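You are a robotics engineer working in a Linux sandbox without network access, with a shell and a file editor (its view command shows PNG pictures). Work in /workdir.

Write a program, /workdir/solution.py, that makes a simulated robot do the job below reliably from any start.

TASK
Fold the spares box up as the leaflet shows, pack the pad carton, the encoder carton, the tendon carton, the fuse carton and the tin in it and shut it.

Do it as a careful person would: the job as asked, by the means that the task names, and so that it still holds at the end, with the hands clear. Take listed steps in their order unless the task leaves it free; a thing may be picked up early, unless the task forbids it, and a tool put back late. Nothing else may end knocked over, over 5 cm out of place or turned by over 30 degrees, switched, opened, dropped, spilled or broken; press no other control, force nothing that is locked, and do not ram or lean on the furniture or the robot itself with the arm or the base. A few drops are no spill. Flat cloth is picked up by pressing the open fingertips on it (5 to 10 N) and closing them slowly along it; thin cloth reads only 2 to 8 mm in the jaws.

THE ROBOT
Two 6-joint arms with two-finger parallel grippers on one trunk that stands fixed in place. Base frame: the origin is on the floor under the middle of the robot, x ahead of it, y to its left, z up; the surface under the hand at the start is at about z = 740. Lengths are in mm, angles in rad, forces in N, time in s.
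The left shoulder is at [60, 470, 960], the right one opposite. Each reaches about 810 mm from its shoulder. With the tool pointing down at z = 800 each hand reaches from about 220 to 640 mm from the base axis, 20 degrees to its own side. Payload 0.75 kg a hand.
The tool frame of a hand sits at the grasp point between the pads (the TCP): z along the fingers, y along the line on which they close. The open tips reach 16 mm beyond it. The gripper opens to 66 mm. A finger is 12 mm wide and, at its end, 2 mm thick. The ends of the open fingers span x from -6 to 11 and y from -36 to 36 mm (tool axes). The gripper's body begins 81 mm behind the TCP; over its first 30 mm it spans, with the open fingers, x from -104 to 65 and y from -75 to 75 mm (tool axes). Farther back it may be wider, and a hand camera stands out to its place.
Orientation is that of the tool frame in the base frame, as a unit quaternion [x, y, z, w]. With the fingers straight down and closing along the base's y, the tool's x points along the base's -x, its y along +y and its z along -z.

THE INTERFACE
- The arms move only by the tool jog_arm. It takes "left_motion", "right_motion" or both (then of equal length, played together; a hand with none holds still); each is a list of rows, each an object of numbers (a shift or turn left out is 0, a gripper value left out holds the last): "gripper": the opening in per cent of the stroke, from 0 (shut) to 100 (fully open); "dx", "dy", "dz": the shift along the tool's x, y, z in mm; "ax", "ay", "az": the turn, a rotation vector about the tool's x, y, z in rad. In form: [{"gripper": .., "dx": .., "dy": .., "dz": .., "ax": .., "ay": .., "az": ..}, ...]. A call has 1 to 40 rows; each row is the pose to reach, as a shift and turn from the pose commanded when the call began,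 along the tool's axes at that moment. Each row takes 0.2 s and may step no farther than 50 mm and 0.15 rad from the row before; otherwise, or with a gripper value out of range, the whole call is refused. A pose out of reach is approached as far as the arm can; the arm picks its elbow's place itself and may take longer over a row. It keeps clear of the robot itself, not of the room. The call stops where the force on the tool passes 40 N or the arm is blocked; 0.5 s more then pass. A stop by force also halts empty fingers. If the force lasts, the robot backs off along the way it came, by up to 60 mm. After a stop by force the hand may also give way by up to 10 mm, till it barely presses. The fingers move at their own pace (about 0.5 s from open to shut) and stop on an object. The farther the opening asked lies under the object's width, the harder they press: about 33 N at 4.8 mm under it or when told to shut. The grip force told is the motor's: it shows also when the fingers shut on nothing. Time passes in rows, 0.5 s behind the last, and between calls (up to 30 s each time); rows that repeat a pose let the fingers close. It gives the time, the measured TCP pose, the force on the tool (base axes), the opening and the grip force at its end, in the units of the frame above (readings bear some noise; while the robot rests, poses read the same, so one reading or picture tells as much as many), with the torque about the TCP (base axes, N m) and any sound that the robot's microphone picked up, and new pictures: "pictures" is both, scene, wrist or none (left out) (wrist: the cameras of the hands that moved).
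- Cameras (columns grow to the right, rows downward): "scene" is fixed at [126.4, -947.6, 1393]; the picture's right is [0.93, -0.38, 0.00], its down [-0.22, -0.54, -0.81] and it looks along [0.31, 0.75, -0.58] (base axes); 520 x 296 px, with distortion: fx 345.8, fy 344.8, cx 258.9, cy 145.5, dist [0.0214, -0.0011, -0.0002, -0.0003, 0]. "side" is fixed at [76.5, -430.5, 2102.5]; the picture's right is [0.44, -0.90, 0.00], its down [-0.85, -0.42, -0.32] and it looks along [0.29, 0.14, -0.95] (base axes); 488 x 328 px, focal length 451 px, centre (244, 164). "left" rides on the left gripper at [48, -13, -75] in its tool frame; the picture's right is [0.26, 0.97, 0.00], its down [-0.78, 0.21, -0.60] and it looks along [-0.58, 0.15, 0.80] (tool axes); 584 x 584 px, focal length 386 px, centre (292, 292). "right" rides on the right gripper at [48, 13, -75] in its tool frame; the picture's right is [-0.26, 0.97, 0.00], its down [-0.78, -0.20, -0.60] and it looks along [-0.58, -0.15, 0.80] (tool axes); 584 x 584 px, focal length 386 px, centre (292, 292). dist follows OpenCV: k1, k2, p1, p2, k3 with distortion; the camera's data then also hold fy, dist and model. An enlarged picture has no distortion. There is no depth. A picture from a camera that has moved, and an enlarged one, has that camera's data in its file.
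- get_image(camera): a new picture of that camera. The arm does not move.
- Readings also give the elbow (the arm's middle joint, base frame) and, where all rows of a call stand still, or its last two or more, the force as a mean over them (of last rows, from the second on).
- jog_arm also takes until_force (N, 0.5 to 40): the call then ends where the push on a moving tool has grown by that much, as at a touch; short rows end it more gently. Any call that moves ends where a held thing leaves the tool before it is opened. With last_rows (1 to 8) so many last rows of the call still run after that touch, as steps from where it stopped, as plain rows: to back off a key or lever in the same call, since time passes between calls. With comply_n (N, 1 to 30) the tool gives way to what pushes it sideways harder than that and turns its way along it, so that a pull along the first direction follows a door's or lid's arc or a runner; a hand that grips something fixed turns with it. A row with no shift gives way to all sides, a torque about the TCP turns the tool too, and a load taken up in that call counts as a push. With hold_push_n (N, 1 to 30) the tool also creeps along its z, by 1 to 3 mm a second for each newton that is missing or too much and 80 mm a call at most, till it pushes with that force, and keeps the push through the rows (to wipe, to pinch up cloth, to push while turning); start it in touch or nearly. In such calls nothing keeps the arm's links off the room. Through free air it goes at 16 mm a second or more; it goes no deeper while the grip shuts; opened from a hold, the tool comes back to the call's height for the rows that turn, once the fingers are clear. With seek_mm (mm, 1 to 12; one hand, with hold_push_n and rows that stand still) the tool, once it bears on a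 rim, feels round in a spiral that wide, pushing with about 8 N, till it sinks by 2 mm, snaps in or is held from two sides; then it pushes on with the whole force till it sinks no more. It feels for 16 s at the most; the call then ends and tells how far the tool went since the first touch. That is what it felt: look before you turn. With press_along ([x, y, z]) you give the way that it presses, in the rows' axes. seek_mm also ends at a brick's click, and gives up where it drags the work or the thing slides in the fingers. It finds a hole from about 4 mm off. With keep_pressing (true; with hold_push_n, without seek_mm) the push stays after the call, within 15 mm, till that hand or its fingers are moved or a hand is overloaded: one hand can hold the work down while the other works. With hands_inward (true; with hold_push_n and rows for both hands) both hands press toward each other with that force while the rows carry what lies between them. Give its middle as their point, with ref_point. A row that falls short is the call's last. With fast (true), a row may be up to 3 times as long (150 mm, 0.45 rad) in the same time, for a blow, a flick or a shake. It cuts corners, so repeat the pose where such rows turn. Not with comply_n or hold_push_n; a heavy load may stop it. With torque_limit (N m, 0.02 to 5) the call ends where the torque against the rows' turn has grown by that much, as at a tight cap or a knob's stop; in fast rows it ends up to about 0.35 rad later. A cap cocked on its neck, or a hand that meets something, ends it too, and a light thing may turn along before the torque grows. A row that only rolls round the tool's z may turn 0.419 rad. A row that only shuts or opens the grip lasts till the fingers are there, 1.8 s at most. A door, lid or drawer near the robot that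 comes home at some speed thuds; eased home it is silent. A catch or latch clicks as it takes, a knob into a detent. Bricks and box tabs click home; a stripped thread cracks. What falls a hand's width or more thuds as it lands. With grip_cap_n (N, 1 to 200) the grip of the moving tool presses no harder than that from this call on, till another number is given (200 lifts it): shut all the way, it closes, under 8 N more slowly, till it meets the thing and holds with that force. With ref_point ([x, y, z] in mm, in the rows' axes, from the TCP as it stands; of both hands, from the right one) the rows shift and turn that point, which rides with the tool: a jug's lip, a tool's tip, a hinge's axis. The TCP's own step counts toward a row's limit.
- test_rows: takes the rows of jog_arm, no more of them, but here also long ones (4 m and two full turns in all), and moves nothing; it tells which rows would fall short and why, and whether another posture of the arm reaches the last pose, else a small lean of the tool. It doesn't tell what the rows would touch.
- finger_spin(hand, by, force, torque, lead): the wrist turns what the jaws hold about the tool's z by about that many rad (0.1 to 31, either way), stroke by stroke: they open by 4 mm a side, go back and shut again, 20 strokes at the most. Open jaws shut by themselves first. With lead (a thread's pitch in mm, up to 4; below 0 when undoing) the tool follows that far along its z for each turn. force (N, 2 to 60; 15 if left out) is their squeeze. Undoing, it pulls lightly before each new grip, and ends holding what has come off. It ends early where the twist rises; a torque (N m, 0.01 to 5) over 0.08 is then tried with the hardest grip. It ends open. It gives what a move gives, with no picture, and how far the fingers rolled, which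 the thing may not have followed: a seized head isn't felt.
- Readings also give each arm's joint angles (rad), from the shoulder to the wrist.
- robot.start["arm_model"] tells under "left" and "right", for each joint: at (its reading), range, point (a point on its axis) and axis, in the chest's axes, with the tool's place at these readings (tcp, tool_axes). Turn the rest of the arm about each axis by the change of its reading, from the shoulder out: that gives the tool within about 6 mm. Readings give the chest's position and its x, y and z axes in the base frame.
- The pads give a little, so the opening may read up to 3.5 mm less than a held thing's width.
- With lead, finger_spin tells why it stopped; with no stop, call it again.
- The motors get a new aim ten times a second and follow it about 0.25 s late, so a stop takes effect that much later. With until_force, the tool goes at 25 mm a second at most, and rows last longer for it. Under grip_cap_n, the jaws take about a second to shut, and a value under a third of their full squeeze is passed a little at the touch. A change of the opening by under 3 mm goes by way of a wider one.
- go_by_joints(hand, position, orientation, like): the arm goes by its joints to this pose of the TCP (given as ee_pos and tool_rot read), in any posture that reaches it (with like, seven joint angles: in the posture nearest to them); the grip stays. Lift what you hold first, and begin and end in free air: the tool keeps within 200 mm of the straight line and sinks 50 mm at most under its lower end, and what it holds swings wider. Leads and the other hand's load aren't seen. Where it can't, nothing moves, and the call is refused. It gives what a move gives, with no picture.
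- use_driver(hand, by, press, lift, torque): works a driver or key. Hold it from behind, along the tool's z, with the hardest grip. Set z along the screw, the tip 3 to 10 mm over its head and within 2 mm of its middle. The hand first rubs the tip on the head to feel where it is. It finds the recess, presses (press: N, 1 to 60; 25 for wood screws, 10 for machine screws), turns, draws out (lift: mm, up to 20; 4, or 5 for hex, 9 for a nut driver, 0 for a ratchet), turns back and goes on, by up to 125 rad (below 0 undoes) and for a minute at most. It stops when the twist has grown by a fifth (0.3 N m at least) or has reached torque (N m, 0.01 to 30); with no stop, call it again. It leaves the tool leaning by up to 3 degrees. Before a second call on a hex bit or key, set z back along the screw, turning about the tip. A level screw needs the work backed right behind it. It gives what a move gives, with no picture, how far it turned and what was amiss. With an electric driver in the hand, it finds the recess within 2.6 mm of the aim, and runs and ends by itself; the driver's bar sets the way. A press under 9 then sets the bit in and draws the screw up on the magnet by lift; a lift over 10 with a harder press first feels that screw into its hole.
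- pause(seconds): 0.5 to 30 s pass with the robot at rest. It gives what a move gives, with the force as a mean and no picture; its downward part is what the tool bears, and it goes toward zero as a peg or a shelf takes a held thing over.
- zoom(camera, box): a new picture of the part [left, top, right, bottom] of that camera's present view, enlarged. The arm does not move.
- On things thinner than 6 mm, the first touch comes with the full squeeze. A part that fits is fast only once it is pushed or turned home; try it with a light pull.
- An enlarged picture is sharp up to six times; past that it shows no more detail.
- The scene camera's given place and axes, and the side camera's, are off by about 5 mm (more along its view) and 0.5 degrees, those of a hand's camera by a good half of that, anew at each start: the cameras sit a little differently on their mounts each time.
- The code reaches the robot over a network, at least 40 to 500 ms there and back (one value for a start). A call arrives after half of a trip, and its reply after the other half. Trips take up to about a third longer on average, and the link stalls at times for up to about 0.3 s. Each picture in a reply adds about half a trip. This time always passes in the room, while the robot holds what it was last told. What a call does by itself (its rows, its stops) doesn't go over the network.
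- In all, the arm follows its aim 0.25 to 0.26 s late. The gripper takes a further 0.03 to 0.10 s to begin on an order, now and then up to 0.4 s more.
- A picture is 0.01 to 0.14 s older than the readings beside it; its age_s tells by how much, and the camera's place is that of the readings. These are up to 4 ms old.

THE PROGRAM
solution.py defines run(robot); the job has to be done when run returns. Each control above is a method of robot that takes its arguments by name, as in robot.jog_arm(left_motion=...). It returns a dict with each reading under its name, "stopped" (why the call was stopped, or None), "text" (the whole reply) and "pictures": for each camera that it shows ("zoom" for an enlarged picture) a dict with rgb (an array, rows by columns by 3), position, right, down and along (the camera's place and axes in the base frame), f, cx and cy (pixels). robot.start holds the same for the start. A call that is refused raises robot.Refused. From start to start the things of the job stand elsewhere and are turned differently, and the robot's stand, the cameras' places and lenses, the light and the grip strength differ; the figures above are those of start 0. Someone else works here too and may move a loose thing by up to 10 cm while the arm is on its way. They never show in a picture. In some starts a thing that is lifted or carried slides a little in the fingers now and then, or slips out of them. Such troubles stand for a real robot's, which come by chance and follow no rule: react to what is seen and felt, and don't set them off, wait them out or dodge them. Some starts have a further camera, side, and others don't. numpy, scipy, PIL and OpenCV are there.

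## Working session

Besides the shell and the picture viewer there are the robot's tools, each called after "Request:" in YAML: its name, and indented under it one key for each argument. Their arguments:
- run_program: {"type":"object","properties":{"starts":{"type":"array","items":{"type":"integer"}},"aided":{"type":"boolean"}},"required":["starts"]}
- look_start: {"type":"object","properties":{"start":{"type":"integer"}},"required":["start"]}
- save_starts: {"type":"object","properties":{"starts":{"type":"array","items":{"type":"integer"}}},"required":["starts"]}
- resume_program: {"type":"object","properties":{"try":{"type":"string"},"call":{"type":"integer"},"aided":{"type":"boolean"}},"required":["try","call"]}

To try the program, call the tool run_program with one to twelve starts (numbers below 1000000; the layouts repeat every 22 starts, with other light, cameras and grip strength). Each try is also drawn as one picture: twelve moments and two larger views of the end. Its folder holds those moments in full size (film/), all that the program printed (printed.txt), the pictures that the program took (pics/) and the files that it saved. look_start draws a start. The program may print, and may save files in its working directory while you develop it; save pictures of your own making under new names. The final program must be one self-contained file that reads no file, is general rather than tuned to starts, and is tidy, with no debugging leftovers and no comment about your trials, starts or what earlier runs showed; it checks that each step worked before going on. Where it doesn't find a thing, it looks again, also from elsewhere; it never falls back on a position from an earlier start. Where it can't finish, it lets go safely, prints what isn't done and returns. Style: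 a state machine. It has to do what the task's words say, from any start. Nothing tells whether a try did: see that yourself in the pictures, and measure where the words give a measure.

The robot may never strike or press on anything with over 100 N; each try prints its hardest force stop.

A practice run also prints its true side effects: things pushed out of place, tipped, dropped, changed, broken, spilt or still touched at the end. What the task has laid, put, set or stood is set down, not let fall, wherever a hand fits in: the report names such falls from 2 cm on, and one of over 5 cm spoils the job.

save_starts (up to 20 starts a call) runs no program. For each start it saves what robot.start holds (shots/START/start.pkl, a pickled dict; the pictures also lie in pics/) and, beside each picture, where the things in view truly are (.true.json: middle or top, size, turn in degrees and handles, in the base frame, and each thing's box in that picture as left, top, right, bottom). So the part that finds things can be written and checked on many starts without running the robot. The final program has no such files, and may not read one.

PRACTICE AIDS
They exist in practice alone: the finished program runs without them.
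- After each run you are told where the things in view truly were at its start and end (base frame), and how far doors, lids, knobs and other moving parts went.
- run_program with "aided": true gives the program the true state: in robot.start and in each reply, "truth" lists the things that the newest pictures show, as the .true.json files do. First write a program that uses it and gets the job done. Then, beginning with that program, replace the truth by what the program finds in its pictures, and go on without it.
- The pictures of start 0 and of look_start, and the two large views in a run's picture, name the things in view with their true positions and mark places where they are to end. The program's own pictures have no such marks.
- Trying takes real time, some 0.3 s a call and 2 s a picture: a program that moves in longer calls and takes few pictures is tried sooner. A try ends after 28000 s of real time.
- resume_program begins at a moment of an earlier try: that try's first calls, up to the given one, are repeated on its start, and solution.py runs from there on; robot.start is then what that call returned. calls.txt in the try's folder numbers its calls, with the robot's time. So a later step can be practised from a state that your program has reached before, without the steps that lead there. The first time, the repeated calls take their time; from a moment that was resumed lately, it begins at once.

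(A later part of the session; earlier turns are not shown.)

```bash
cd /workdir && ls && cat src/a_geom.py src/b_arm.py
```

```text
dev0.py
e1.py
e2.py
e3.py
e4.py
out
pics
runs
shots
solution.py
src
start0
tools
"""Folds the spares box as its leaflet shows, packs the four cartons and the tin, and shuts it.

Lengths are in mm. A pose is a 4 x 4 matrix; a hand's pose is that of the point midway between
its fingertips. The box frame lies on the table under the middle of the box's floor, with y
toward the front wall and z up.
"""
import cv2
import numpy as np
from scipy.ndimage import map_coordinates
from scipy.spatial.transform import Rotation

X, Y, Z = np.eye(3)
TABLE = 740.0


# ---------------------------------------------------------------- geometry

def vec(*values):
    return np.array(values, float)


def unit(v):
    return v / np.linalg.norm(v, axis=-1, keepdims=True)


def sind(degrees):
    return np.sin(np.radians(degrees))


def cosd(degrees):
    return np.cos(np.radians(degrees))


def wrap(angle):
    return (angle + np.pi) % (2 * np.pi) - np.pi


def rot(rotvec):
    return cv2.Rodrigues(np.asarray(rotvec, float))[0]


def rotvec(matrix):
    return Rotation.from_matrix(matrix).as_rotvec()


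def pose(position=(0, 0, 0), axes=np.eye(3)):
    out = np.eye(4)
    out[:3, :3], out[:3, 3] = axes, position
    return out


def turn(axis, angle, point=(0, 0, 0)):
    """The rigid motion that turns by `angle` (rad) about `axis` through `point`."""
    axes = rot(axis * angle)
    return pose(point - axes @ point, axes)


def hand_pose(position, along, across):
    """A pose with the fingers pointing `along` and closing, as nearly as may be, `across`."""
    z = unit(along)
    y = unit(across - z * (across @ z))
    return pose(position, np.column_stack([np.cross(y, z), y, z]))


def carry(frame, points):
    return np.asarray(points, float) @ frame[:3, :3].T + frame[:3, 3]


def shifted(frame, shift):
    return pose(shift) @ frame


def blend(a, b, share):
    spin = rotvec(a[:3, :3].T @ b[:3, :3])
    return pose(a[:3, 3] + share * (b[:3, 3] - a[:3, 3]), a[:3, :3] @ rot(share * spin))


def apart(a, b):
    """The distance (mm) and the angle (rad) between two poses."""
    return np.linalg.norm(a[:3, 3] - b[:3, 3]), np.linalg.norm(rotvec(a[:3, :3].T @ b[:3, :3]))


class Trouble(Exception):
    """A step did not go as it should."""


# ---------------------------------------------------------------- the arms

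TIP = pose((3.6, 0, 16))                                   # the fingertips' middle, seen from the TCP
STROKE = 66.0                                              # the fingers' widest opening
JOINTS = [0, 1, 3, 4, 5, 6]                                # the readings that are real joints
PLAY = vec(3.0, 15.0, 9.5, 3.0, 4.5, 2.5) * 1e-3           # half of each joint's dead band, rad
SAG = vec(0, 2.3, 1.7, 0, 0, 0) * 1e-3                     # rad per N m of the arm's weight
JOINT_STEP = vec(0.10, 0.08, 0.11, 0.13, 0.13, 0.25)       # rad per row in free travel
FORWARD = np.column_stack([-Z, Y, X])                      # the tool's axes with a straight wrist


class Arm:
    """One arm's kinematics, and what it was last told.

    Joint vectors are true angles: the motors' readings plus `zero`, which is found from pictures.
    """

    def __init__(self, start, name):
        model = start["arm_model"][name]
        points = np.array(model["point"]) + start["chest position"]
        self.name = name
        self.sign = model["axis"][0][2]
        self.limits = np.array(model["range"])[JOINTS]
        self.shoulder = points[1]
        upper = points[3] - points[1]
        self.upper = np.linalg.norm(upper)
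        self.fore = np.linalg.norm(points[5] - points[3])
        self.hand = np.linalg.norm(np.add(model["tcp"], start["chest position"]) - points[5])
        heading = rot(Z * self.sign * model["at"][0]) @ X
        self.crank = np.arctan2(upper @ heading, upper[2]) - model["at"][1]
        self.zero = np.zeros(6)
        self.bias = np.zeros(6)         # lag that sag and dead band leave unexplained
        self.drive = np.zeros(6)        # the side of its dead band on which each joint is driven
        self.told = None                # the TCP pose that the robot takes as commanded
        self.opening = STROKE
        self.read(start)
        self.goal = self.joints

    def read(self, reply):
        self.tcp = pose(reply[self.name + "_ee_pos"],
                        Rotation.from_quat(reply[self.name + "_tool_rot"]).as_matrix())
        self.motors = np.array(reply[self.name + "_joint angles"])[JOINTS]
        self.width = reply[self.name + "_grip_width"]
        for _ in range(2):              # the pose is read more finely than the angles
            tip, axes, points = self.chain(self.motors)
            wanted = self.tcp @ TIP
            jacobian = np.vstack([np.cross(axes, tip[:3, 3] - points).T / 0.1, axes.T / 0.001])
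            miss = np.r_[(wanted - tip)[:3, 3] / 0.1, rotvec(wanted[:3, :3] @ tip[:3, :3].T) / 0.001]
            self.motors += np.linalg.solve(jacobian.T @ jacobian + np.eye(6) / 0.001 ** 2, jacobian.T @ miss)

    @property
    def joints(self):
        return self.motors + self.zero

    @property
    def pose(self):
        return self.fk(self.joints)

    @property
    def aimed(self):
        return self.fk(self.goal)

    def chain(self, q):
        """The hand's pose, and each joint's axis and a point on it."""
        base = rot(Z * self.sign * q[0])
        elbow = self.shoulder + base @ rot(Y * (q[1] + self.crank)) @ Z * self.upper
        fore = base @ rot(Y * (q[1] + q[2] - np.pi / 2))
        wrist = elbow + fore[:, 0] * self.fore
        bent = fore @ rot(X * self.sign * q[3]) @ rot(Y * q[4])
        tip = pose(wrist + bent[:, 0] * self.hand, bent @ rot(X * self.sign * q[5]) @ FORWARD) @ TIP
        axes = np.array([Z * self.sign, base[:, 1], base[:, 1], fore[:, 0] * self.sign,
                         bent[:, 1], bent[:, 0] * self.sign])
        return tip, axes, np.array([self.shoulder, self.shoulder, elbow, wrist, wrist, wrist])

    def fk(self, q):
        return self.chain(q)[0]

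    def ik(self, tip, margin=0.03):
        """The joints for a hand pose, elbow up and wrist bent down; None where it is out of reach."""
        reach = carry(tip, -TIP[:3, 3] - Z * self.hand) - self.shoulder
        span = np.linalg.norm(reach)
        if not 150 < span < self.upper + self.fore - 4:
            return None
        heading = np.arctan2(reach[1], reach[0])
        lift = np.arccos((self.upper ** 2 + span ** 2 - self.fore ** 2) / (2 * self.upper * span))
        bend = np.arccos((span ** 2 - self.upper ** 2 - self.fore ** 2) / (2 * self.upper * self.fore))
        q1 = np.arccos(reach[2] / span) - lift - self.crank
        q2 = bend + self.crank
        m = (rot(Z * heading) @ rot(Y * (q1 + q2 - np.pi / 2))).T @ tip[:3, :3] @ FORWARD.T
        q = vec(self.sign * heading, q1, q2, self.sign * np.arctan2(m[1, 0], -m[2, 0]),
                np.arccos(np.clip(m[0, 0], -1, 1)), self.sign * np.arctan2(m[0, 1], m[0, 2]))
        motors = q - self.zero
        inside = (motors > self.limits[:, 0] + margin).all() and (motors < self.limits[:, 1] - margin).all()
        return q if inside and q[4] > 0.2 else None

    def sag(self, q):
        """How far the arm's weight turns each joint from its command."""
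        tip, axes, points = self.chain(q)
        shoulder, elbow, wrist = points[1:4]
        outer = 0.73 * (0.3 * elbow + 0.7 * wrist) + 0.72 * (0.55 * wrist + 0.45 * tip[:3, 3])
        inner = 0.8 * (0.28 * shoulder + 0.72 * elbow)
        lever = np.cross(axes[1], Z) * 9.81e-3
        return SAG * vec(0, (inner + outer - 2.25 * shoulder) @ lever, (outer - 1.45 * elbow) @ lever, 0, 0, 0)

    def command(self, q):
        """The TCP pose to command so that the joints come to rest at q."""
        return self.fk(q - self.zero - self.sag(q) - self.bias + PLAY * self.drive) @ pose(-TIP[:3, 3])

    def line(self, poses, speed, spin):
        """Joint vectors, one a row, that lead from the last goal straight through the poses."""
        out, here, q = [], self.aimed, self.goal
        for there in poses:
            length, angle = apart(here, there)
            count = max(1, int(np.ceil(max(length / speed, angle / spin) * 5 - 1e-6)))
            for i in range(1, count + 1):
                following = self.ik(blend(here, there, i / count), margin=0.0)
                if following is None or np.abs(following - q).max() > 1.0:
                    raise Trouble(f"the {self.name} hand can't reach {np.round(there[:3, 3])}")
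                out += self.sweep(q, following)
                q = following
            here = there
        return out

    @staticmethod
    def sweep(start, end):
        """Joint vectors, one a row, that lead evenly from start to end."""
        count = max(1, int(np.ceil(np.abs((end - start) / JOINT_STEP).max())))
        return list(start + np.outer(np.arange(1, count + 1) / count, end - start))


class Hands:
    """Moves the arms, making up for their joints' sag and dead band."""

    def __init__(self, robot):
        self.robot = robot
        self.left, self.right = Arm(robot.start, "left"), Arm(robot.start, "right")
        self.reply = robot.start

    def call(self, control, **arguments):
        self.reply = getattr(self.robot, control)(**arguments)
        for arm in (self.left, self.right):
            if arm.name + "_ee_pos" in self.reply:
                arm.read(self.reply)
        return self.reply

    def anchor(self, arm):
        """Makes the commanded pose known, by commanding the pose that the arm is in."""
        arm.goal, arm.drive = arm.joints, np.zeros(6)
        arm.told = arm.command(arm.goal)
        try:
            self.call("go_by_joints", hand=arm.name, position=arm.told[:3, 3].tolist(),
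                      orientation=Rotation.from_matrix(arm.told[:3, :3]).as_quat().tolist())
        except self.robot.Refused:
            pass

    def play(self, tracks, free=True, **options):
        """Plays {arm: [(joints, opening), ...]} row by row; `free` tells that nothing is touched."""
        length = max(map(len, tracks.values()))
        steps = {}
        for arm, track in tracks.items():
            if arm.told is None:
                self.anchor(arm)
            last = arm.joints if free else arm.goal
            steps[arm] = []
            for q, opening in track + [track[-1]] * (length - len(track)):
                arm.drive = np.clip(arm.drive + (q - last) / 0.002, -1, 1)
                steps[arm].append((arm.command(q), opening))
                last = q
            arm.goal, arm.opening = track[-1]
        rows = {arm: [] for arm in tracks}
        for i in range(length):
            before = {arm: rows[arm][-1][0] if i else arm.told for arm in tracks}
            parts = int(max(max(np.divide(apart(before[arm], steps[arm][i][0]), (48, 0.145))) for arm in tracks)) + 1
            for arm in tracks:
                target, opening = steps[arm][i]
                rows[arm] += [(blend(before[arm], target, k / parts), opening) for k in range(1, parts + 1)]
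        total = len(next(iter(rows.values())))
        for first in range(0, total, 40):
            motion = {}
            for arm in tracks:
                origin = np.linalg.inv(arm.told)
                motion[arm.name + "_motion"] = [self.row(origin @ target, opening)
                                                for target, opening in rows[arm][first:first + 40]]
                arm.told = rows[arm][first:first + 40][-1][0]
            reply = self.call("jog_arm", **motion, **options)
            if reply["stopped"] or "out of reach" in reply["text"]:
                for arm in tracks:
                    arm.told, arm.goal = None, arm.joints
                raise Trouble(reply["stopped"] or "a pose was out of reach")

    @staticmethod
    def row(step, opening):
        values = [*step[:3, 3], *rotvec(step[:3, :3]), np.clip(100 * opening / STROKE, 0, 100)]
        return dict(zip(("dx", "dy", "dz", "ax", "ay", "az", "gripper"), map(float, values)))

    def move(self, arm, poses, opening=None, speed=120.0, spin=0.6, free=True, **options):
        """Leads one hand straight through the poses, at `speed` mm and `spin` rad a second at most."""
        opening = arm.opening if opening is None else opening
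        self.play({arm: [(q, opening) for q in arm.line(poses, speed, spin)]}, free, **options)

    def settle(self, arm, within=0.8, tries=4):
        """In free air, corrects the hand until it is that near its goal."""
        for _ in range(tries):
            miss = arm.joints - arm.goal
            if apart(arm.pose, arm.aimed)[0] < within and np.abs(miss).max() < 0.012:
                break
            arm.bias += 0.5 * np.clip(miss, -0.012, 0.012) * (np.abs(arm.drive) > 0.9)
            self.play({arm: [(arm.goal, arm.opening)]})

    def grip(self, arm, opening, **options):
        self.play({arm: [(arm.goal, opening)] * 2}, False, **options)
```

```bash
cd /workdir && cat src/c_box.py src/d_vision.py && cat tools/tv.py && cat dev0.py
```

```text
# ---------------------------------------------------------------- the box's shape

CARD = 2.5                      # thickness


def both_halves(half):
    return half + [(-x, y) for x, y in half[::-1]]


def make_panels():
    """name: (parent, a point of the crease, the way out from it, outline), as the blank lies flat."""
    panels = {
        "floor": (None, (0, 0), Y, both_halves([(81.4, 86.6), (81.4, -86.7)])),
        "front": ("floor", (0, 86.6), Y, both_halves([(83, 137.6), (83, 86.6)])),
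        "rim": ("front", (0, 137.6), Y, both_halves([(78.8, 144.4), (78.8, 137.6)])),
        "inner": ("rim", (0, 144.4), Y, both_halves([(27, 193.5), (28.5, 196.6), (61.5, 196.6), (63, 193.5),
                                                     (76, 193.5), (78.8, 144.4)])),
        "back": ("floor", (0, -86.7), -Y, both_halves([(81.5, -86.7), (81.5, -137.5)])),
        "lid": ("back", (0, -137.5), -Y, both_halves([(77.5, -137.5), (77.5, -301.3)])),
        "flap": ("lid", (0, -301.3), -Y, both_halves([(72.3, -301.3), (60.5, -344.3)])),
    }
    side = [(81.4, 84.1), (132.5, 84.1), (132.5, -84.1), (81.4, -84.1)]
    ear = [(84.8, 142.4), (120.8, 142.4), (130.8, 122.7), (130.8, 83.2), (84.8, 83.2)]
    wing = [(77.5, -144.3), (86, -146.3), (94, -151.5), (103, -161), (111.5, -174.5), (120.2, -191.7),
            (120.2, -278), (77.5, -294.3)]
    for s in (1, -1):
        panels["side", s] = ("floor", (81.4 * s, 0), X * s, [(x * s, y) for x, y in side])
        for e in (1, -1):
            panels["ear", s, e] = (("side", s), (0, 83.2 * e), Y * e, [(x * s, y * e) for x, y in ear])
        panels["wing", s] = ("lid", (76.4 * s, 0), X * s, [(x * s, y) for x, y in wing])
    return {name: (parent, vec(*point, CARD / 2), way, np.array([(x, y, CARD / 2) for x, y in outline]))
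            for name, (parent, point, way, outline) in panels.items()}


PANELS = make_panels()
CREASES = list(PANELS)[1:]


def edge_samples(outline, step=4.0):
    """Points along a panel's outline, and the outward direction at each."""
    points, outward = [], []
    for a, b in zip(outline, np.roll(outline, -1, axis=0)):
        length = np.linalg.norm(b - a)
        if length >= 8:
            normal = np.cross(b - a, Z) / length
            normal *= np.sign(normal @ (a - outline.mean(axis=0)))
            for s in np.linspace(2.5, length - 2.5, max(2, int(length / step))):
                points.append(a + (b - a) * s / length)
                outward.append(normal)
    return np.array(points), np.array(outward)


SAMPLES = {name: edge_samples(panel[3]) for name, panel in PANELS.items()}


def folded(angles, floor=np.eye(4)):
    """Where each panel is carried when the creases are at these angles (degrees; flat if left out)."""
    frames = {"floor": floor}
    for name in CREASES:
        parent, point, way, _ = PANELS[name]
        frames[name] = frames[parent] @ turn(np.cross(way, Z), np.radians(angles.get(name, 0.0)), point)
    return frames


def lineage(name):
    """The creases between a panel and the floor."""
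    return [] if name == "floor" else [name] + lineage(PANELS[name][0])


# ---------------------------------------------------------------- seeing

class View:
    """A picture with its camera. Card is told from the table by its redness, log(red / green)."""

    def __init__(self, picture, arm=None):
        self.picture, self.arm = picture, arm
        self.rgb = picture["rgb"]
        self.log = np.log(cv2.GaussianBlur(self.rgb.astype(np.float32), (0, 0), 0.8) + 4)
        self.red = self.log[..., 0] - self.log[..., 1]
        self.light = self.log.max(axis=2)
        axes = Rotation.from_matrix(np.column_stack([picture[k] for k in ("right", "down", "along")]))
        self.given = self.frame = pose(picture["position"], axes.as_matrix())
        if arm:
            self.motors = arm.motors.copy()
            self.mount = np.linalg.inv(arm.fk(arm.motors)) @ self.given

    @property
    def eye(self):
        return self.frame[:3, 3]

    def project(self, points):
        p = self.picture
        local = (points - self.eye) @ self.frame[:3, :3]
        xy = local[..., :2] / np.maximum(local[..., 2:], 1.0)
        if "dist" in p:
            square = np.minimum((xy ** 2).sum(axis=-1, keepdims=True), 2.0)
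            xy = xy * (1 + p["dist"][0] * square + p["dist"][1] * square ** 2)
        return xy * (p["f"], p.get("fy", p["f"])) + (p["cx"], p["cy"])

    def gradient(self, points, normals):
        """How far each point's image moves along its normal as the point moves in space."""
        at = self.project(points)
        return np.column_stack([((self.project(points + 0.1 * axis) - at) * normals).sum(axis=1) / 0.1
                                for axis in np.eye(3)])

    @staticmethod
    def sample(image, pixels, outside=np.nan):
        return map_coordinates(image, [pixels[..., 1] - 0.5, pixels[..., 0] - 0.5], order=1, cval=outside)

    def paint(self, polygons):
        """A mask of what the polygons cover."""
        mask = np.zeros(self.red.shape, np.uint8)
        for polygon in polygons:
            depth = (polygon - self.eye) @ self.frame[:3, 2] - 15
            kept = []
            for a, b, da, db in zip(polygon, np.roll(polygon, -1, axis=0), depth, np.roll(depth, -1)):
                kept += [a] * int(da > 0) + [a + (b - a) * da / (da - db + 1e-9)] * int(da * db < 0)
            if len(kept) > 2:
                cv2.fillPoly(mask, [np.rint((self.project(np.array(kept)) - 0.5) * 8).astype(np.int32)], 1, shift=3)
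        return mask

    def steps(self, pixels, normals, reach, card):
        """Along each normal, the offset (px) at which card gives way to what lies behind; nan if none."""
        offsets = np.arange(-reach - 4, reach + 4.01, 0.5)
        beside = normals[:, None, None, ::-1] * (-1, 1) * vec(-2, 0, 2)[:, None]
        grid = pixels[:, None, None] + normals[:, None, None] * offsets[:, None, None] + beside
        red = self.sample(self.red, grid).mean(axis=2)
        light = self.sample(self.light, grid, 0.0).min(axis=2)
        inner, outer = red[:, :-16], red[:, 16:]
        drop = red[:, 5:-11] - red[:, 11:-5]
        offsets = offsets[8:-8]
        fits = ((inner - outer > 0.04) & (inner - outer < 0.3) & (np.abs(inner - card) < 0.06)
                & (np.minimum(light[:, :-16], light[:, 16:]) > np.log(45)))
        score = np.where(fits, np.minimum(drop, 0.1 + 0.1 * drop), 0) * np.exp(-0.25 * (offsets / reach) ** 2)
        rows, best = np.arange(len(pixels)), np.clip(np.nan_to_num(score).argmax(axis=1), 1, len(offsets) - 2)
        before, peak, after = (drop[rows, best + k] for k in (-1, 0, 1))
        fine = np.clip(0.25 * (before - after) / np.minimum(before - 2 * peak + after, -1e-6), -0.5, 0.5)
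        return np.where(score[rows, best] > 0.022, offsets[best] + fine, np.nan)


def plan_view(view, image, step, height=TABLE):
    """The image as seen from above on a level plane, and the base-frame point of each cell."""
    x, y = np.meshgrid(np.arange(100, 800, step), np.arange(-750, 500, step), indexing="ij")
    points = np.dstack([x, y, np.full(x.shape, height)])
    ahead = (points - view.eye) @ view.frame[:3, 2] > 20
    return np.where(ahead, view.sample(image, view.project(points)), np.nan), points


def table_redness(view):
    """The table's redness: the lower one of the two common values on the table's plane."""
    red, points = plan_view(view, view.red, 8.0)
    light, _ = plan_view(view, view.light, 8.0)
    blue, _ = plan_view(view, view.log[..., 1] - view.log[..., 2], 8.0)
    usable = (points[..., 0] > 250) & (points[..., 0] < 620) & (points[..., 1] < 200) & (light > np.log(70))
    if usable.sum() < 50:
        return np.nan
    usable &= blue > np.percentile(blue[usable], 70) - 0.15
    return np.percentile(red[usable], 20)


def find_blank(views):
    """Searches the whole table for the flat blank: (x, y, yaw) and how well it matches, up to 1."""
    step, evidence = 4.0, 0
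    for view in views:
        red, points = plan_view(view, view.red - table_redness(view), step)
        lit = plan_view(view, view.light, step)[0] > np.log(60)
        evidence = evidence + lit * (1.0 * ((red > 0.055) & (red < 0.16)) - 1.0 * (red < 0.04))
    half = 95
    padded = cv2.copyMakeBorder(np.clip(evidence, -1, 1).astype(np.float32), *[half] * 4, cv2.BORDER_CONSTANT)
    best = (-1, None)
    for yaw in np.radians(np.arange(-180, 180, 3)):
        shape = np.zeros((2 * half + 1,) * 2, np.uint8)
        for panel in PANELS.values():
            cv2.fillPoly(shape, [np.rint(carry(turn(Z, yaw), panel[3])[:, 1::-1] / step + half).astype(np.int32)], 1)
        template = 2.0 * shape - cv2.dilate(shape, np.ones((15, 15), np.uint8))
        _, score, _, (j, i) = cv2.minMaxLoc(cv2.matchTemplate(padded, template.astype(np.float32), cv2.TM_CCORR))
        best = max(best, (score / np.abs(template).sum(), (*points[i, j, :2], yaw)), key=lambda b: b[0])
    return vec(*best[1]), best[0]


class World:
    """A Kalman filter on the box's place and creases, the joints' zeros and the cameras' mounts."""

    PLACE = slice(0, 3)
    ANGLES = slice(3, 16)
    ZERO = {"left": slice(16, 22), "right": slice(22, 28)}
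    MOUNT = {"left": slice(28, 34), "right": slice(34, 40), "scene": slice(40, 46)}
    SHAKE = slice(46, 52)       # the error of a camera's place in one single picture

    def __init__(self):
        self.x = np.zeros(52)
        self.cov = np.diag(np.r_[[20, 20, 0.1], [1e-4] * 13, [0.015, 0.005, 0.008, 0.05, 0.05, 0.07] * 2,
                                 [4, 4, 4, 0.005, 0.005, 0.005] * 2, [6, 6, 6, 0.008, 0.008, 0.008], [1] * 6] ** 2)

    @property
    def box(self):
        return pose((self.x[0], self.x[1], TABLE), rot(Z * self.x[2]))

    @property
    def angles(self):
        return dict(zip(CREASES, np.degrees(self.x[self.ANGLES])))

    def reset(self, index, values, spread):
        """Forgets what is known of some entries, and puts a guess in its place."""
        self.x[index] = values
        self.cov[index, :] = self.cov[:, index] = 0
        index = np.atleast_1d(np.arange(len(self.x))[index])
        self.cov[index, index] = np.square(spread)

    def expect(self, crease, degrees, spread):
        self.reset(3 + CREASES.index(crease), np.radians(degrees), np.radians(spread))

    def loosen(self, distance):
        """Allows for the box having slid about that far."""
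        self.reset(self.PLACE, self.x[self.PLACE], (distance, distance, distance / 150))

    def aim(self, view):
        """Sets the view's camera where the filter has it."""
        mount = self.x[self.MOUNT[view.arm.name if view.arm else "scene"]] + self.x[self.SHAKE]
        nominal = view.arm.fk(view.motors + self.x[self.ZERO[view.arm.name]]) @ view.mount if view.arm else view.given
        view.frame = nominal @ pose(mount[:3], rot(mount[3:]))

    def jacobian(self, view, points, normals, panels):
        """How each point's image moves along its normal with each entry of the filter."""
        grad = view.gradient(points, normals)
        out = np.zeros((len(points), len(self.x)))

        def about(axis, point):
            return np.cross(points - point, grad) @ axis

        out[:, :2], out[:, 2] = grad[:, :2], about(Z, self.box[:3, 3])
        frames = folded(self.angles, self.box)
        for i, crease in enumerate(CREASES):
            carried = np.isin(panels, [k for k, name in enumerate(PANELS) if crease in lineage(name)])
            _, point, way, _ = PANELS[crease]
            out[:, 3 + i] = carried * about(frames[crease][:3, :3] @ np.cross(way, Z), carry(frames[crease], point))
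        axes = view.frame[:3, :3]
        camera = -np.hstack([grad @ axes, np.cross(points - view.eye, grad) @ axes])
        out[:, self.MOUNT[view.arm.name if view.arm else "scene"]] = out[:, self.SHAKE] = camera
        if view.arm:
            _, axes, pivots = view.arm.chain(view.motors + self.x[self.ZERO[view.arm.name]])
            out[:, self.ZERO[view.arm.name]] = -np.column_stack([about(a, p) for a, p in zip(axes, pivots)])
        return out

    def outline(self, view):
        """Points of the box's silhouette: on the flat blank, their panels, their pixels and normals."""
        frames = folded(self.angles, self.box)
        mask = view.paint([carry(frames[name], panel[3] + Z * face * CARD / 2)
                           for name, panel in PANELS.items() for face in (-1, 1)])
        found = []
        for k, name in enumerate(PANELS):
            flat, outward = SAMPLES[name]
            axes, points = frames[name][:3, :3], carry(frames[name], flat)
            pixels = view.project(points)
            along = view.project(points + np.cross(outward, Z) @ axes.T) - pixels
            normals = unit(along[:, ::-1] * (-1, 1) + 1e-9)
            normals *= np.sign(((view.project(points + outward @ axes.T) - pixels) * normals).sum(axis=1))[:, None]
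            face = np.sign(((view.project(points + axes[:, 2]) - pixels) * normals).sum(axis=1))
            flat = flat + np.outer(face, Z) * CARD / 2
            pixels = view.project(carry(frames[name], flat))
            free = np.all([view.sample(mask, pixels + normals * gap, 1) == 0 for gap in (2.5, 4, 6)], axis=0)
            free &= (points - view.eye) @ view.frame[:3, 2] > 25
            found.append((flat[free], np.full(free.sum(), k), pixels[free], normals[free]))
        return *(np.concatenate(part) for part in zip(*found)), mask

    def placed(self, flat, panels):
        frames = np.array(list(folded(self.angles, self.box).values()))[panels]
        return np.einsum("nij,nj->ni", frames[:, :3, :3], flat) + frames[:, :3, 3]

    def observe(self, views):
        """Fits the filter to the silhouettes in the views; gives the share of lit edge points that match."""
        self.reset(self.SHAKE, 0, (0.25, 0.25, 0.25, 0.001, 0.001, 0.001))
        prior, information = self.x.copy(), np.linalg.inv(self.cov)
        reaches = []
        for view in views:
            self.aim(view)
            flat, panels, _, normals, _ = self.outline(view)
            jacobian = self.jacobian(view, self.placed(flat, panels), normals, panels)
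            spread = np.sqrt(((jacobian @ self.cov) * jacobian).sum(axis=1))
            reaches.append(min(2.5 * np.percentile(np.r_[spread, 1], 80), 50))
        for shrink in (1, 1, 0.7, 0.5, 0.35, 0.2, 0.1, 0.05, 0):
            matches, lit = [], 0
            for view, reach in zip(views, reaches):
                self.aim(view)
                reach = np.ceil(max(reach * shrink, 3))
                flat, panels, pixels, normals, mask = self.outline(view)
                card = view.red[(mask > 0) & (view.light > np.log(60))]
                if len(flat) and len(card):
                    offsets = view.steps(pixels, normals, reach, np.percentile(card, 60))
                    good = np.isfinite(offsets)
                    lit += np.all([view.sample(view.light, pixels + normals * k, 0.0) > np.log(60)
                                   for k in (-5, 5)], axis=0).sum()
                    matches.append((view, reach, flat[good], panels[good], normals[good],
                                    (pixels + normals * offsets[:, None])[good]))
            for narrowing in (3, 5, 8):
                total, pull, matched = information.copy(), information @ (self.x - prior), 0
                for view, reach, flat, panels, normals, seen in matches:
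                    self.aim(view)
                    points = self.placed(flat, panels)
                    miss = ((view.project(points) - seen) * normals).sum(axis=1)
                    jacobian = self.jacobian(view, points, normals, panels)
                    scale = max(0.6, reach / narrowing)
                    weight = 0.4 / (scale ** 2 + miss ** 2)
                    total += jacobian.T @ (jacobian * weight[:, None])
                    pull += jacobian.T @ (weight * miss)
                    matched += (np.abs(miss) < 1.5).sum()
                self.x -= np.linalg.solve(total, pull)
        self.cov = np.linalg.inv(total)
        for view in views:
            self.aim(view)
        return matched, lit


import sys,time; sys.path.insert(0,'/workdir/tools')
exec(''.join(open(f'/workdir/src/{n}.py').read() for n in('a_geom','b_arm','c_box','d_vision')))
import pickle,vis0
np.set_printoptions(suppress=True,linewidth=220,precision=2)
for s in list(range(24))+[44,45]:
    st=pickle.load(open(f'shots/{s}/start.pkl','rb')); box=vis0.boxpose(vis0.truth(s)); t=time.time()
    L,R=Arm(st,'left'),Arm(st,'right')
    v=View(st['pictures']['scene']); p,sc=find_blank([v]); w=World(); w.x[:3]=p; t1=time.time()
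    m=w.observe([v]); e1=w.x[:3]-box; m2=w.observe([View(st['pictures']['right'],R)]);m3=w.observe([View(st['pictures']['left'],L)])
    print(s,apart(R.pose,R.tcp@TIP)[0].round(2),np.abs(L.ik(L.pose)-L.joints).max().round(5),(p-box)*[1,1,57],round(sc,2),m,e1*[1,1,57],m2,m3,(w.x[:3]-box)*[1,1,57],round(t1-t,1),round(time.time()-t1,1))
print(R.crank,R.upper,R.fore,R.hand,R.sag(R.joints))
import numpy as np, pickle, time
from scipy.spatial.transform import Rotation as Rot
R0=np.diag([-1.,1,-1])
def rz(d): return Rot.from_euler('z',d,degrees=True).as_matrix()
def rx(d): return Rot.from_euler('x',d,degrees=True).as_matrix()
def ry(d): return Rot.from_euler('y',d,degrees=True).as_matrix()
class D:
    def __init__(s,robot):
        s.r=robot; s.log=[]; s.last=robot.start
        s.cmd={h:(np.array(s.last[h+'_ee_pos']),Rot.from_quat(s.last[h+'_tool_rot']).as_matrix()) for h in('left','right')}
        s.rec('start',robot.start)
    def rec(s,tag,r):
        s.last=r
        s.log.append((tag,dict(s.cmd),r))
    def read(s,h): return np.array(s.last[h+'_ee_pos']),Rot.from_quat(s.last[h+'_tool_rot']).as_matrix()
    def rows(s,h,way,step=30,turn=0.12):
        p0,Ra=s.cmd[h]; p,R=p0,Ra; out=[]
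        for w in way:
            q,Q=np.array(w[0],float),w[1]
            rv=Rot.from_matrix(R.T@Q).as_rotvec()
            n=max(1,int(np.ceil(max(np.linalg.norm(q-p)/step,np.linalg.norm(rv)/turn))))
            for i in range(1,n+1):
                d=Ra.T@(p+(q-p)*i/n-p0); a=Rot.from_matrix(Ra.T@R@Rot.from_rotvec(rv*i/n).as_matrix()).as_rotvec()
                row=dict(dx=d[0],dy=d[1],dz=d[2],ax=a[0],ay=a[1],az=a[2])
                if len(w)>2 and w[2] is not None: row['gripper']=w[2]
                out.append({k:float(v) for k,v in row.items()})
            p,R=q,Q
        return out,(p,R)
    def go(s,h,way,step=30,turn=0.12,tag='go',**kw):
        rows,end=s.rows(h,way,step,turn)
        r=s.r.jog_arm(**{h+'_motion':rows},**kw); s.cmd[h]=end; s.rec(tag,r); s.show(h,tag); return r
    def joints(s,h,p,R,**kw):
        r=s.r.go_by_joints(hand=h,position=[float(x) for x in p],orientation=[float(x) for x in Rot.from_matrix(R).as_quat()],**kw)
        s.cmd[h]=(np.array(p,float),R); s.rec('joints',r); s.show(h,'joints'); return r
    def show(s,h,tag):
        p,R=s.read(h); c,C=s.cmd[h]; r=s.last
        say(f"{len(s.log)-1} {tag} {h[0]} t={r['time_s']} cmd={np.round(c,1)} err={np.round(p-c,1)} rot={np.round(np.degrees(Rot.from_matrix(R@C.T).as_rotvec()),1)} F={r[h+'_contact_force']} w={r[h+'_grip_width']} {r['stopped'] or ''}")
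    def save(s): pickle.dump(s.log,open('log.pkl','wb'))
def proj(p,P):
    d=np.asarray(P,float)-p['position']; z=d@p['along']; x=d@p['right']/z; y=d@p['down']/z
    if 'dist' in p:
        k1,k2,p1,p2,k3=p['dist']; r=x*x+y*y; g=1+k1*r+k2*r*r+k3*r**3
        x,y=x*g+2*p1*x*y+p2*(r+2*x*x), y*g+p1*(r+2*y*y)+2*p2*x*y
    return np.stack([p['cx']+p['f']*x,p['cy']+p.get('fy',p['f'])*y],-1)
def zoomat(d,cam,P,k,tag='zoom'):
    p=d.r.start['pictures'][cam]; H,W=p['rgb'].shape[:2]; x,y=proj(p,P)
    x=min(max(x,W/k/2),W-W/k/2); y=min(max(y,H/k/2),H-H/k/2)
    r=d.r.zoom(camera=cam,box=[float(x-W/k/2),float(y-H/k/2),float(x+W/k/2),float(y+H/k/2)]); d.rec(tag,r); return r
J=[0,1,3,4,5,6]
class Arm:
    def __init__(s,st,h):
        m=st['arm_model'][h]; s.at=np.array(m['at'])[J]; s.ax=np.array(m['axis'])[J]; s.ax/=np.linalg.norm(s.ax,axis=1)[:,None]
        s.pt=np.array(m['point'])[J]+[0,0,960]; s.p0=np.array(m['tcp'])+[0,0,960]; s.R0=Rot.from_matrix(np.array(m['tool_axes']).T).as_matrix(); s.rng=np.array(m['range'])[J]
    def fk(s,q,jac=False):
        R=np.eye(3); t=np.zeros(3); A=[];P=[]
        for i in range(6):
            A.append(R@s.ax[i]); P.append(R@s.pt[i]+t)
            Q=Rot.from_rotvec(s.ax[i]*(q[i]-s.at[i])).as_matrix()
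            t=t+R@(s.pt[i]-Q@s.pt[i]); R=R@Q
        p=R@s.p0+t
        if jac:
            A=np.array(A);P=np.array(P)
            return p,R@s.R0,np.vstack([np.cross(A,p-P).T,A.T]),A,P
        return p,R@s.R0
    def ik(s,p,R,q):
        q=np.array(q,float)
        for _ in range(60):
            a,B,Jm,_,_=s.fk(q,True); e=np.r_[p-a,200*Rot.from_matrix(R@B.T).as_rotvec()]; Jm[3:]*=200
            dq=np.linalg.solve(Jm.T@Jm+1*np.eye(6),Jm.T@e); q+=dq*min(1,0.3/(np.abs(dq).max()+1e-12))
            if np.abs(dq).max()<1e-6: break
        return q
def say(*a):
    with open('say.txt','a') as f: print(*a,file=f)
```

View /workdir/start0/pics/000_scene.png

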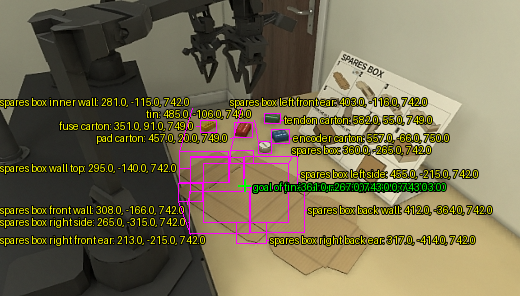

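```bash
cd /workdir && ls tools out runs shots/3 shots/3/pics && python3 -c "
import cv2,numpy as np,glob
ims=[cv2.imread(glob.glob(f'shots/{s}/pics/*scene.png')[0]) for s in (3,7,4,11)]
im=np.vstack([np.hstack(ims[:2]),np.hstack(ims[2:])]); cv2.imwrite('out/a.png',cv2.resize(im,None,fx=1.4,fy=1.4))"
```

```text
out:
a.png
b.png
cal.pkl
mosaic.png
scenes.png
sides.png

runs:
003_start0
004_start1
005_start1
006_start11
006_start4
007_start4

shots/3:
pics
start.pkl

shots/3/pics:
000_left.json
000_left.png
000_left.true.json
000_right.json
000_right.png
000_right.true.json
000_scene.json
000_scene.png
000_scene.true.json
000_side.json
000_side.png
000_side.true.json

tools:
cal.py
cal2.py
geo.py
id.py
kin.py
lag.py
m2.py
maps.py
plot.py
rect.py
summ.py
tips.py
tv.py
vis0.py
```

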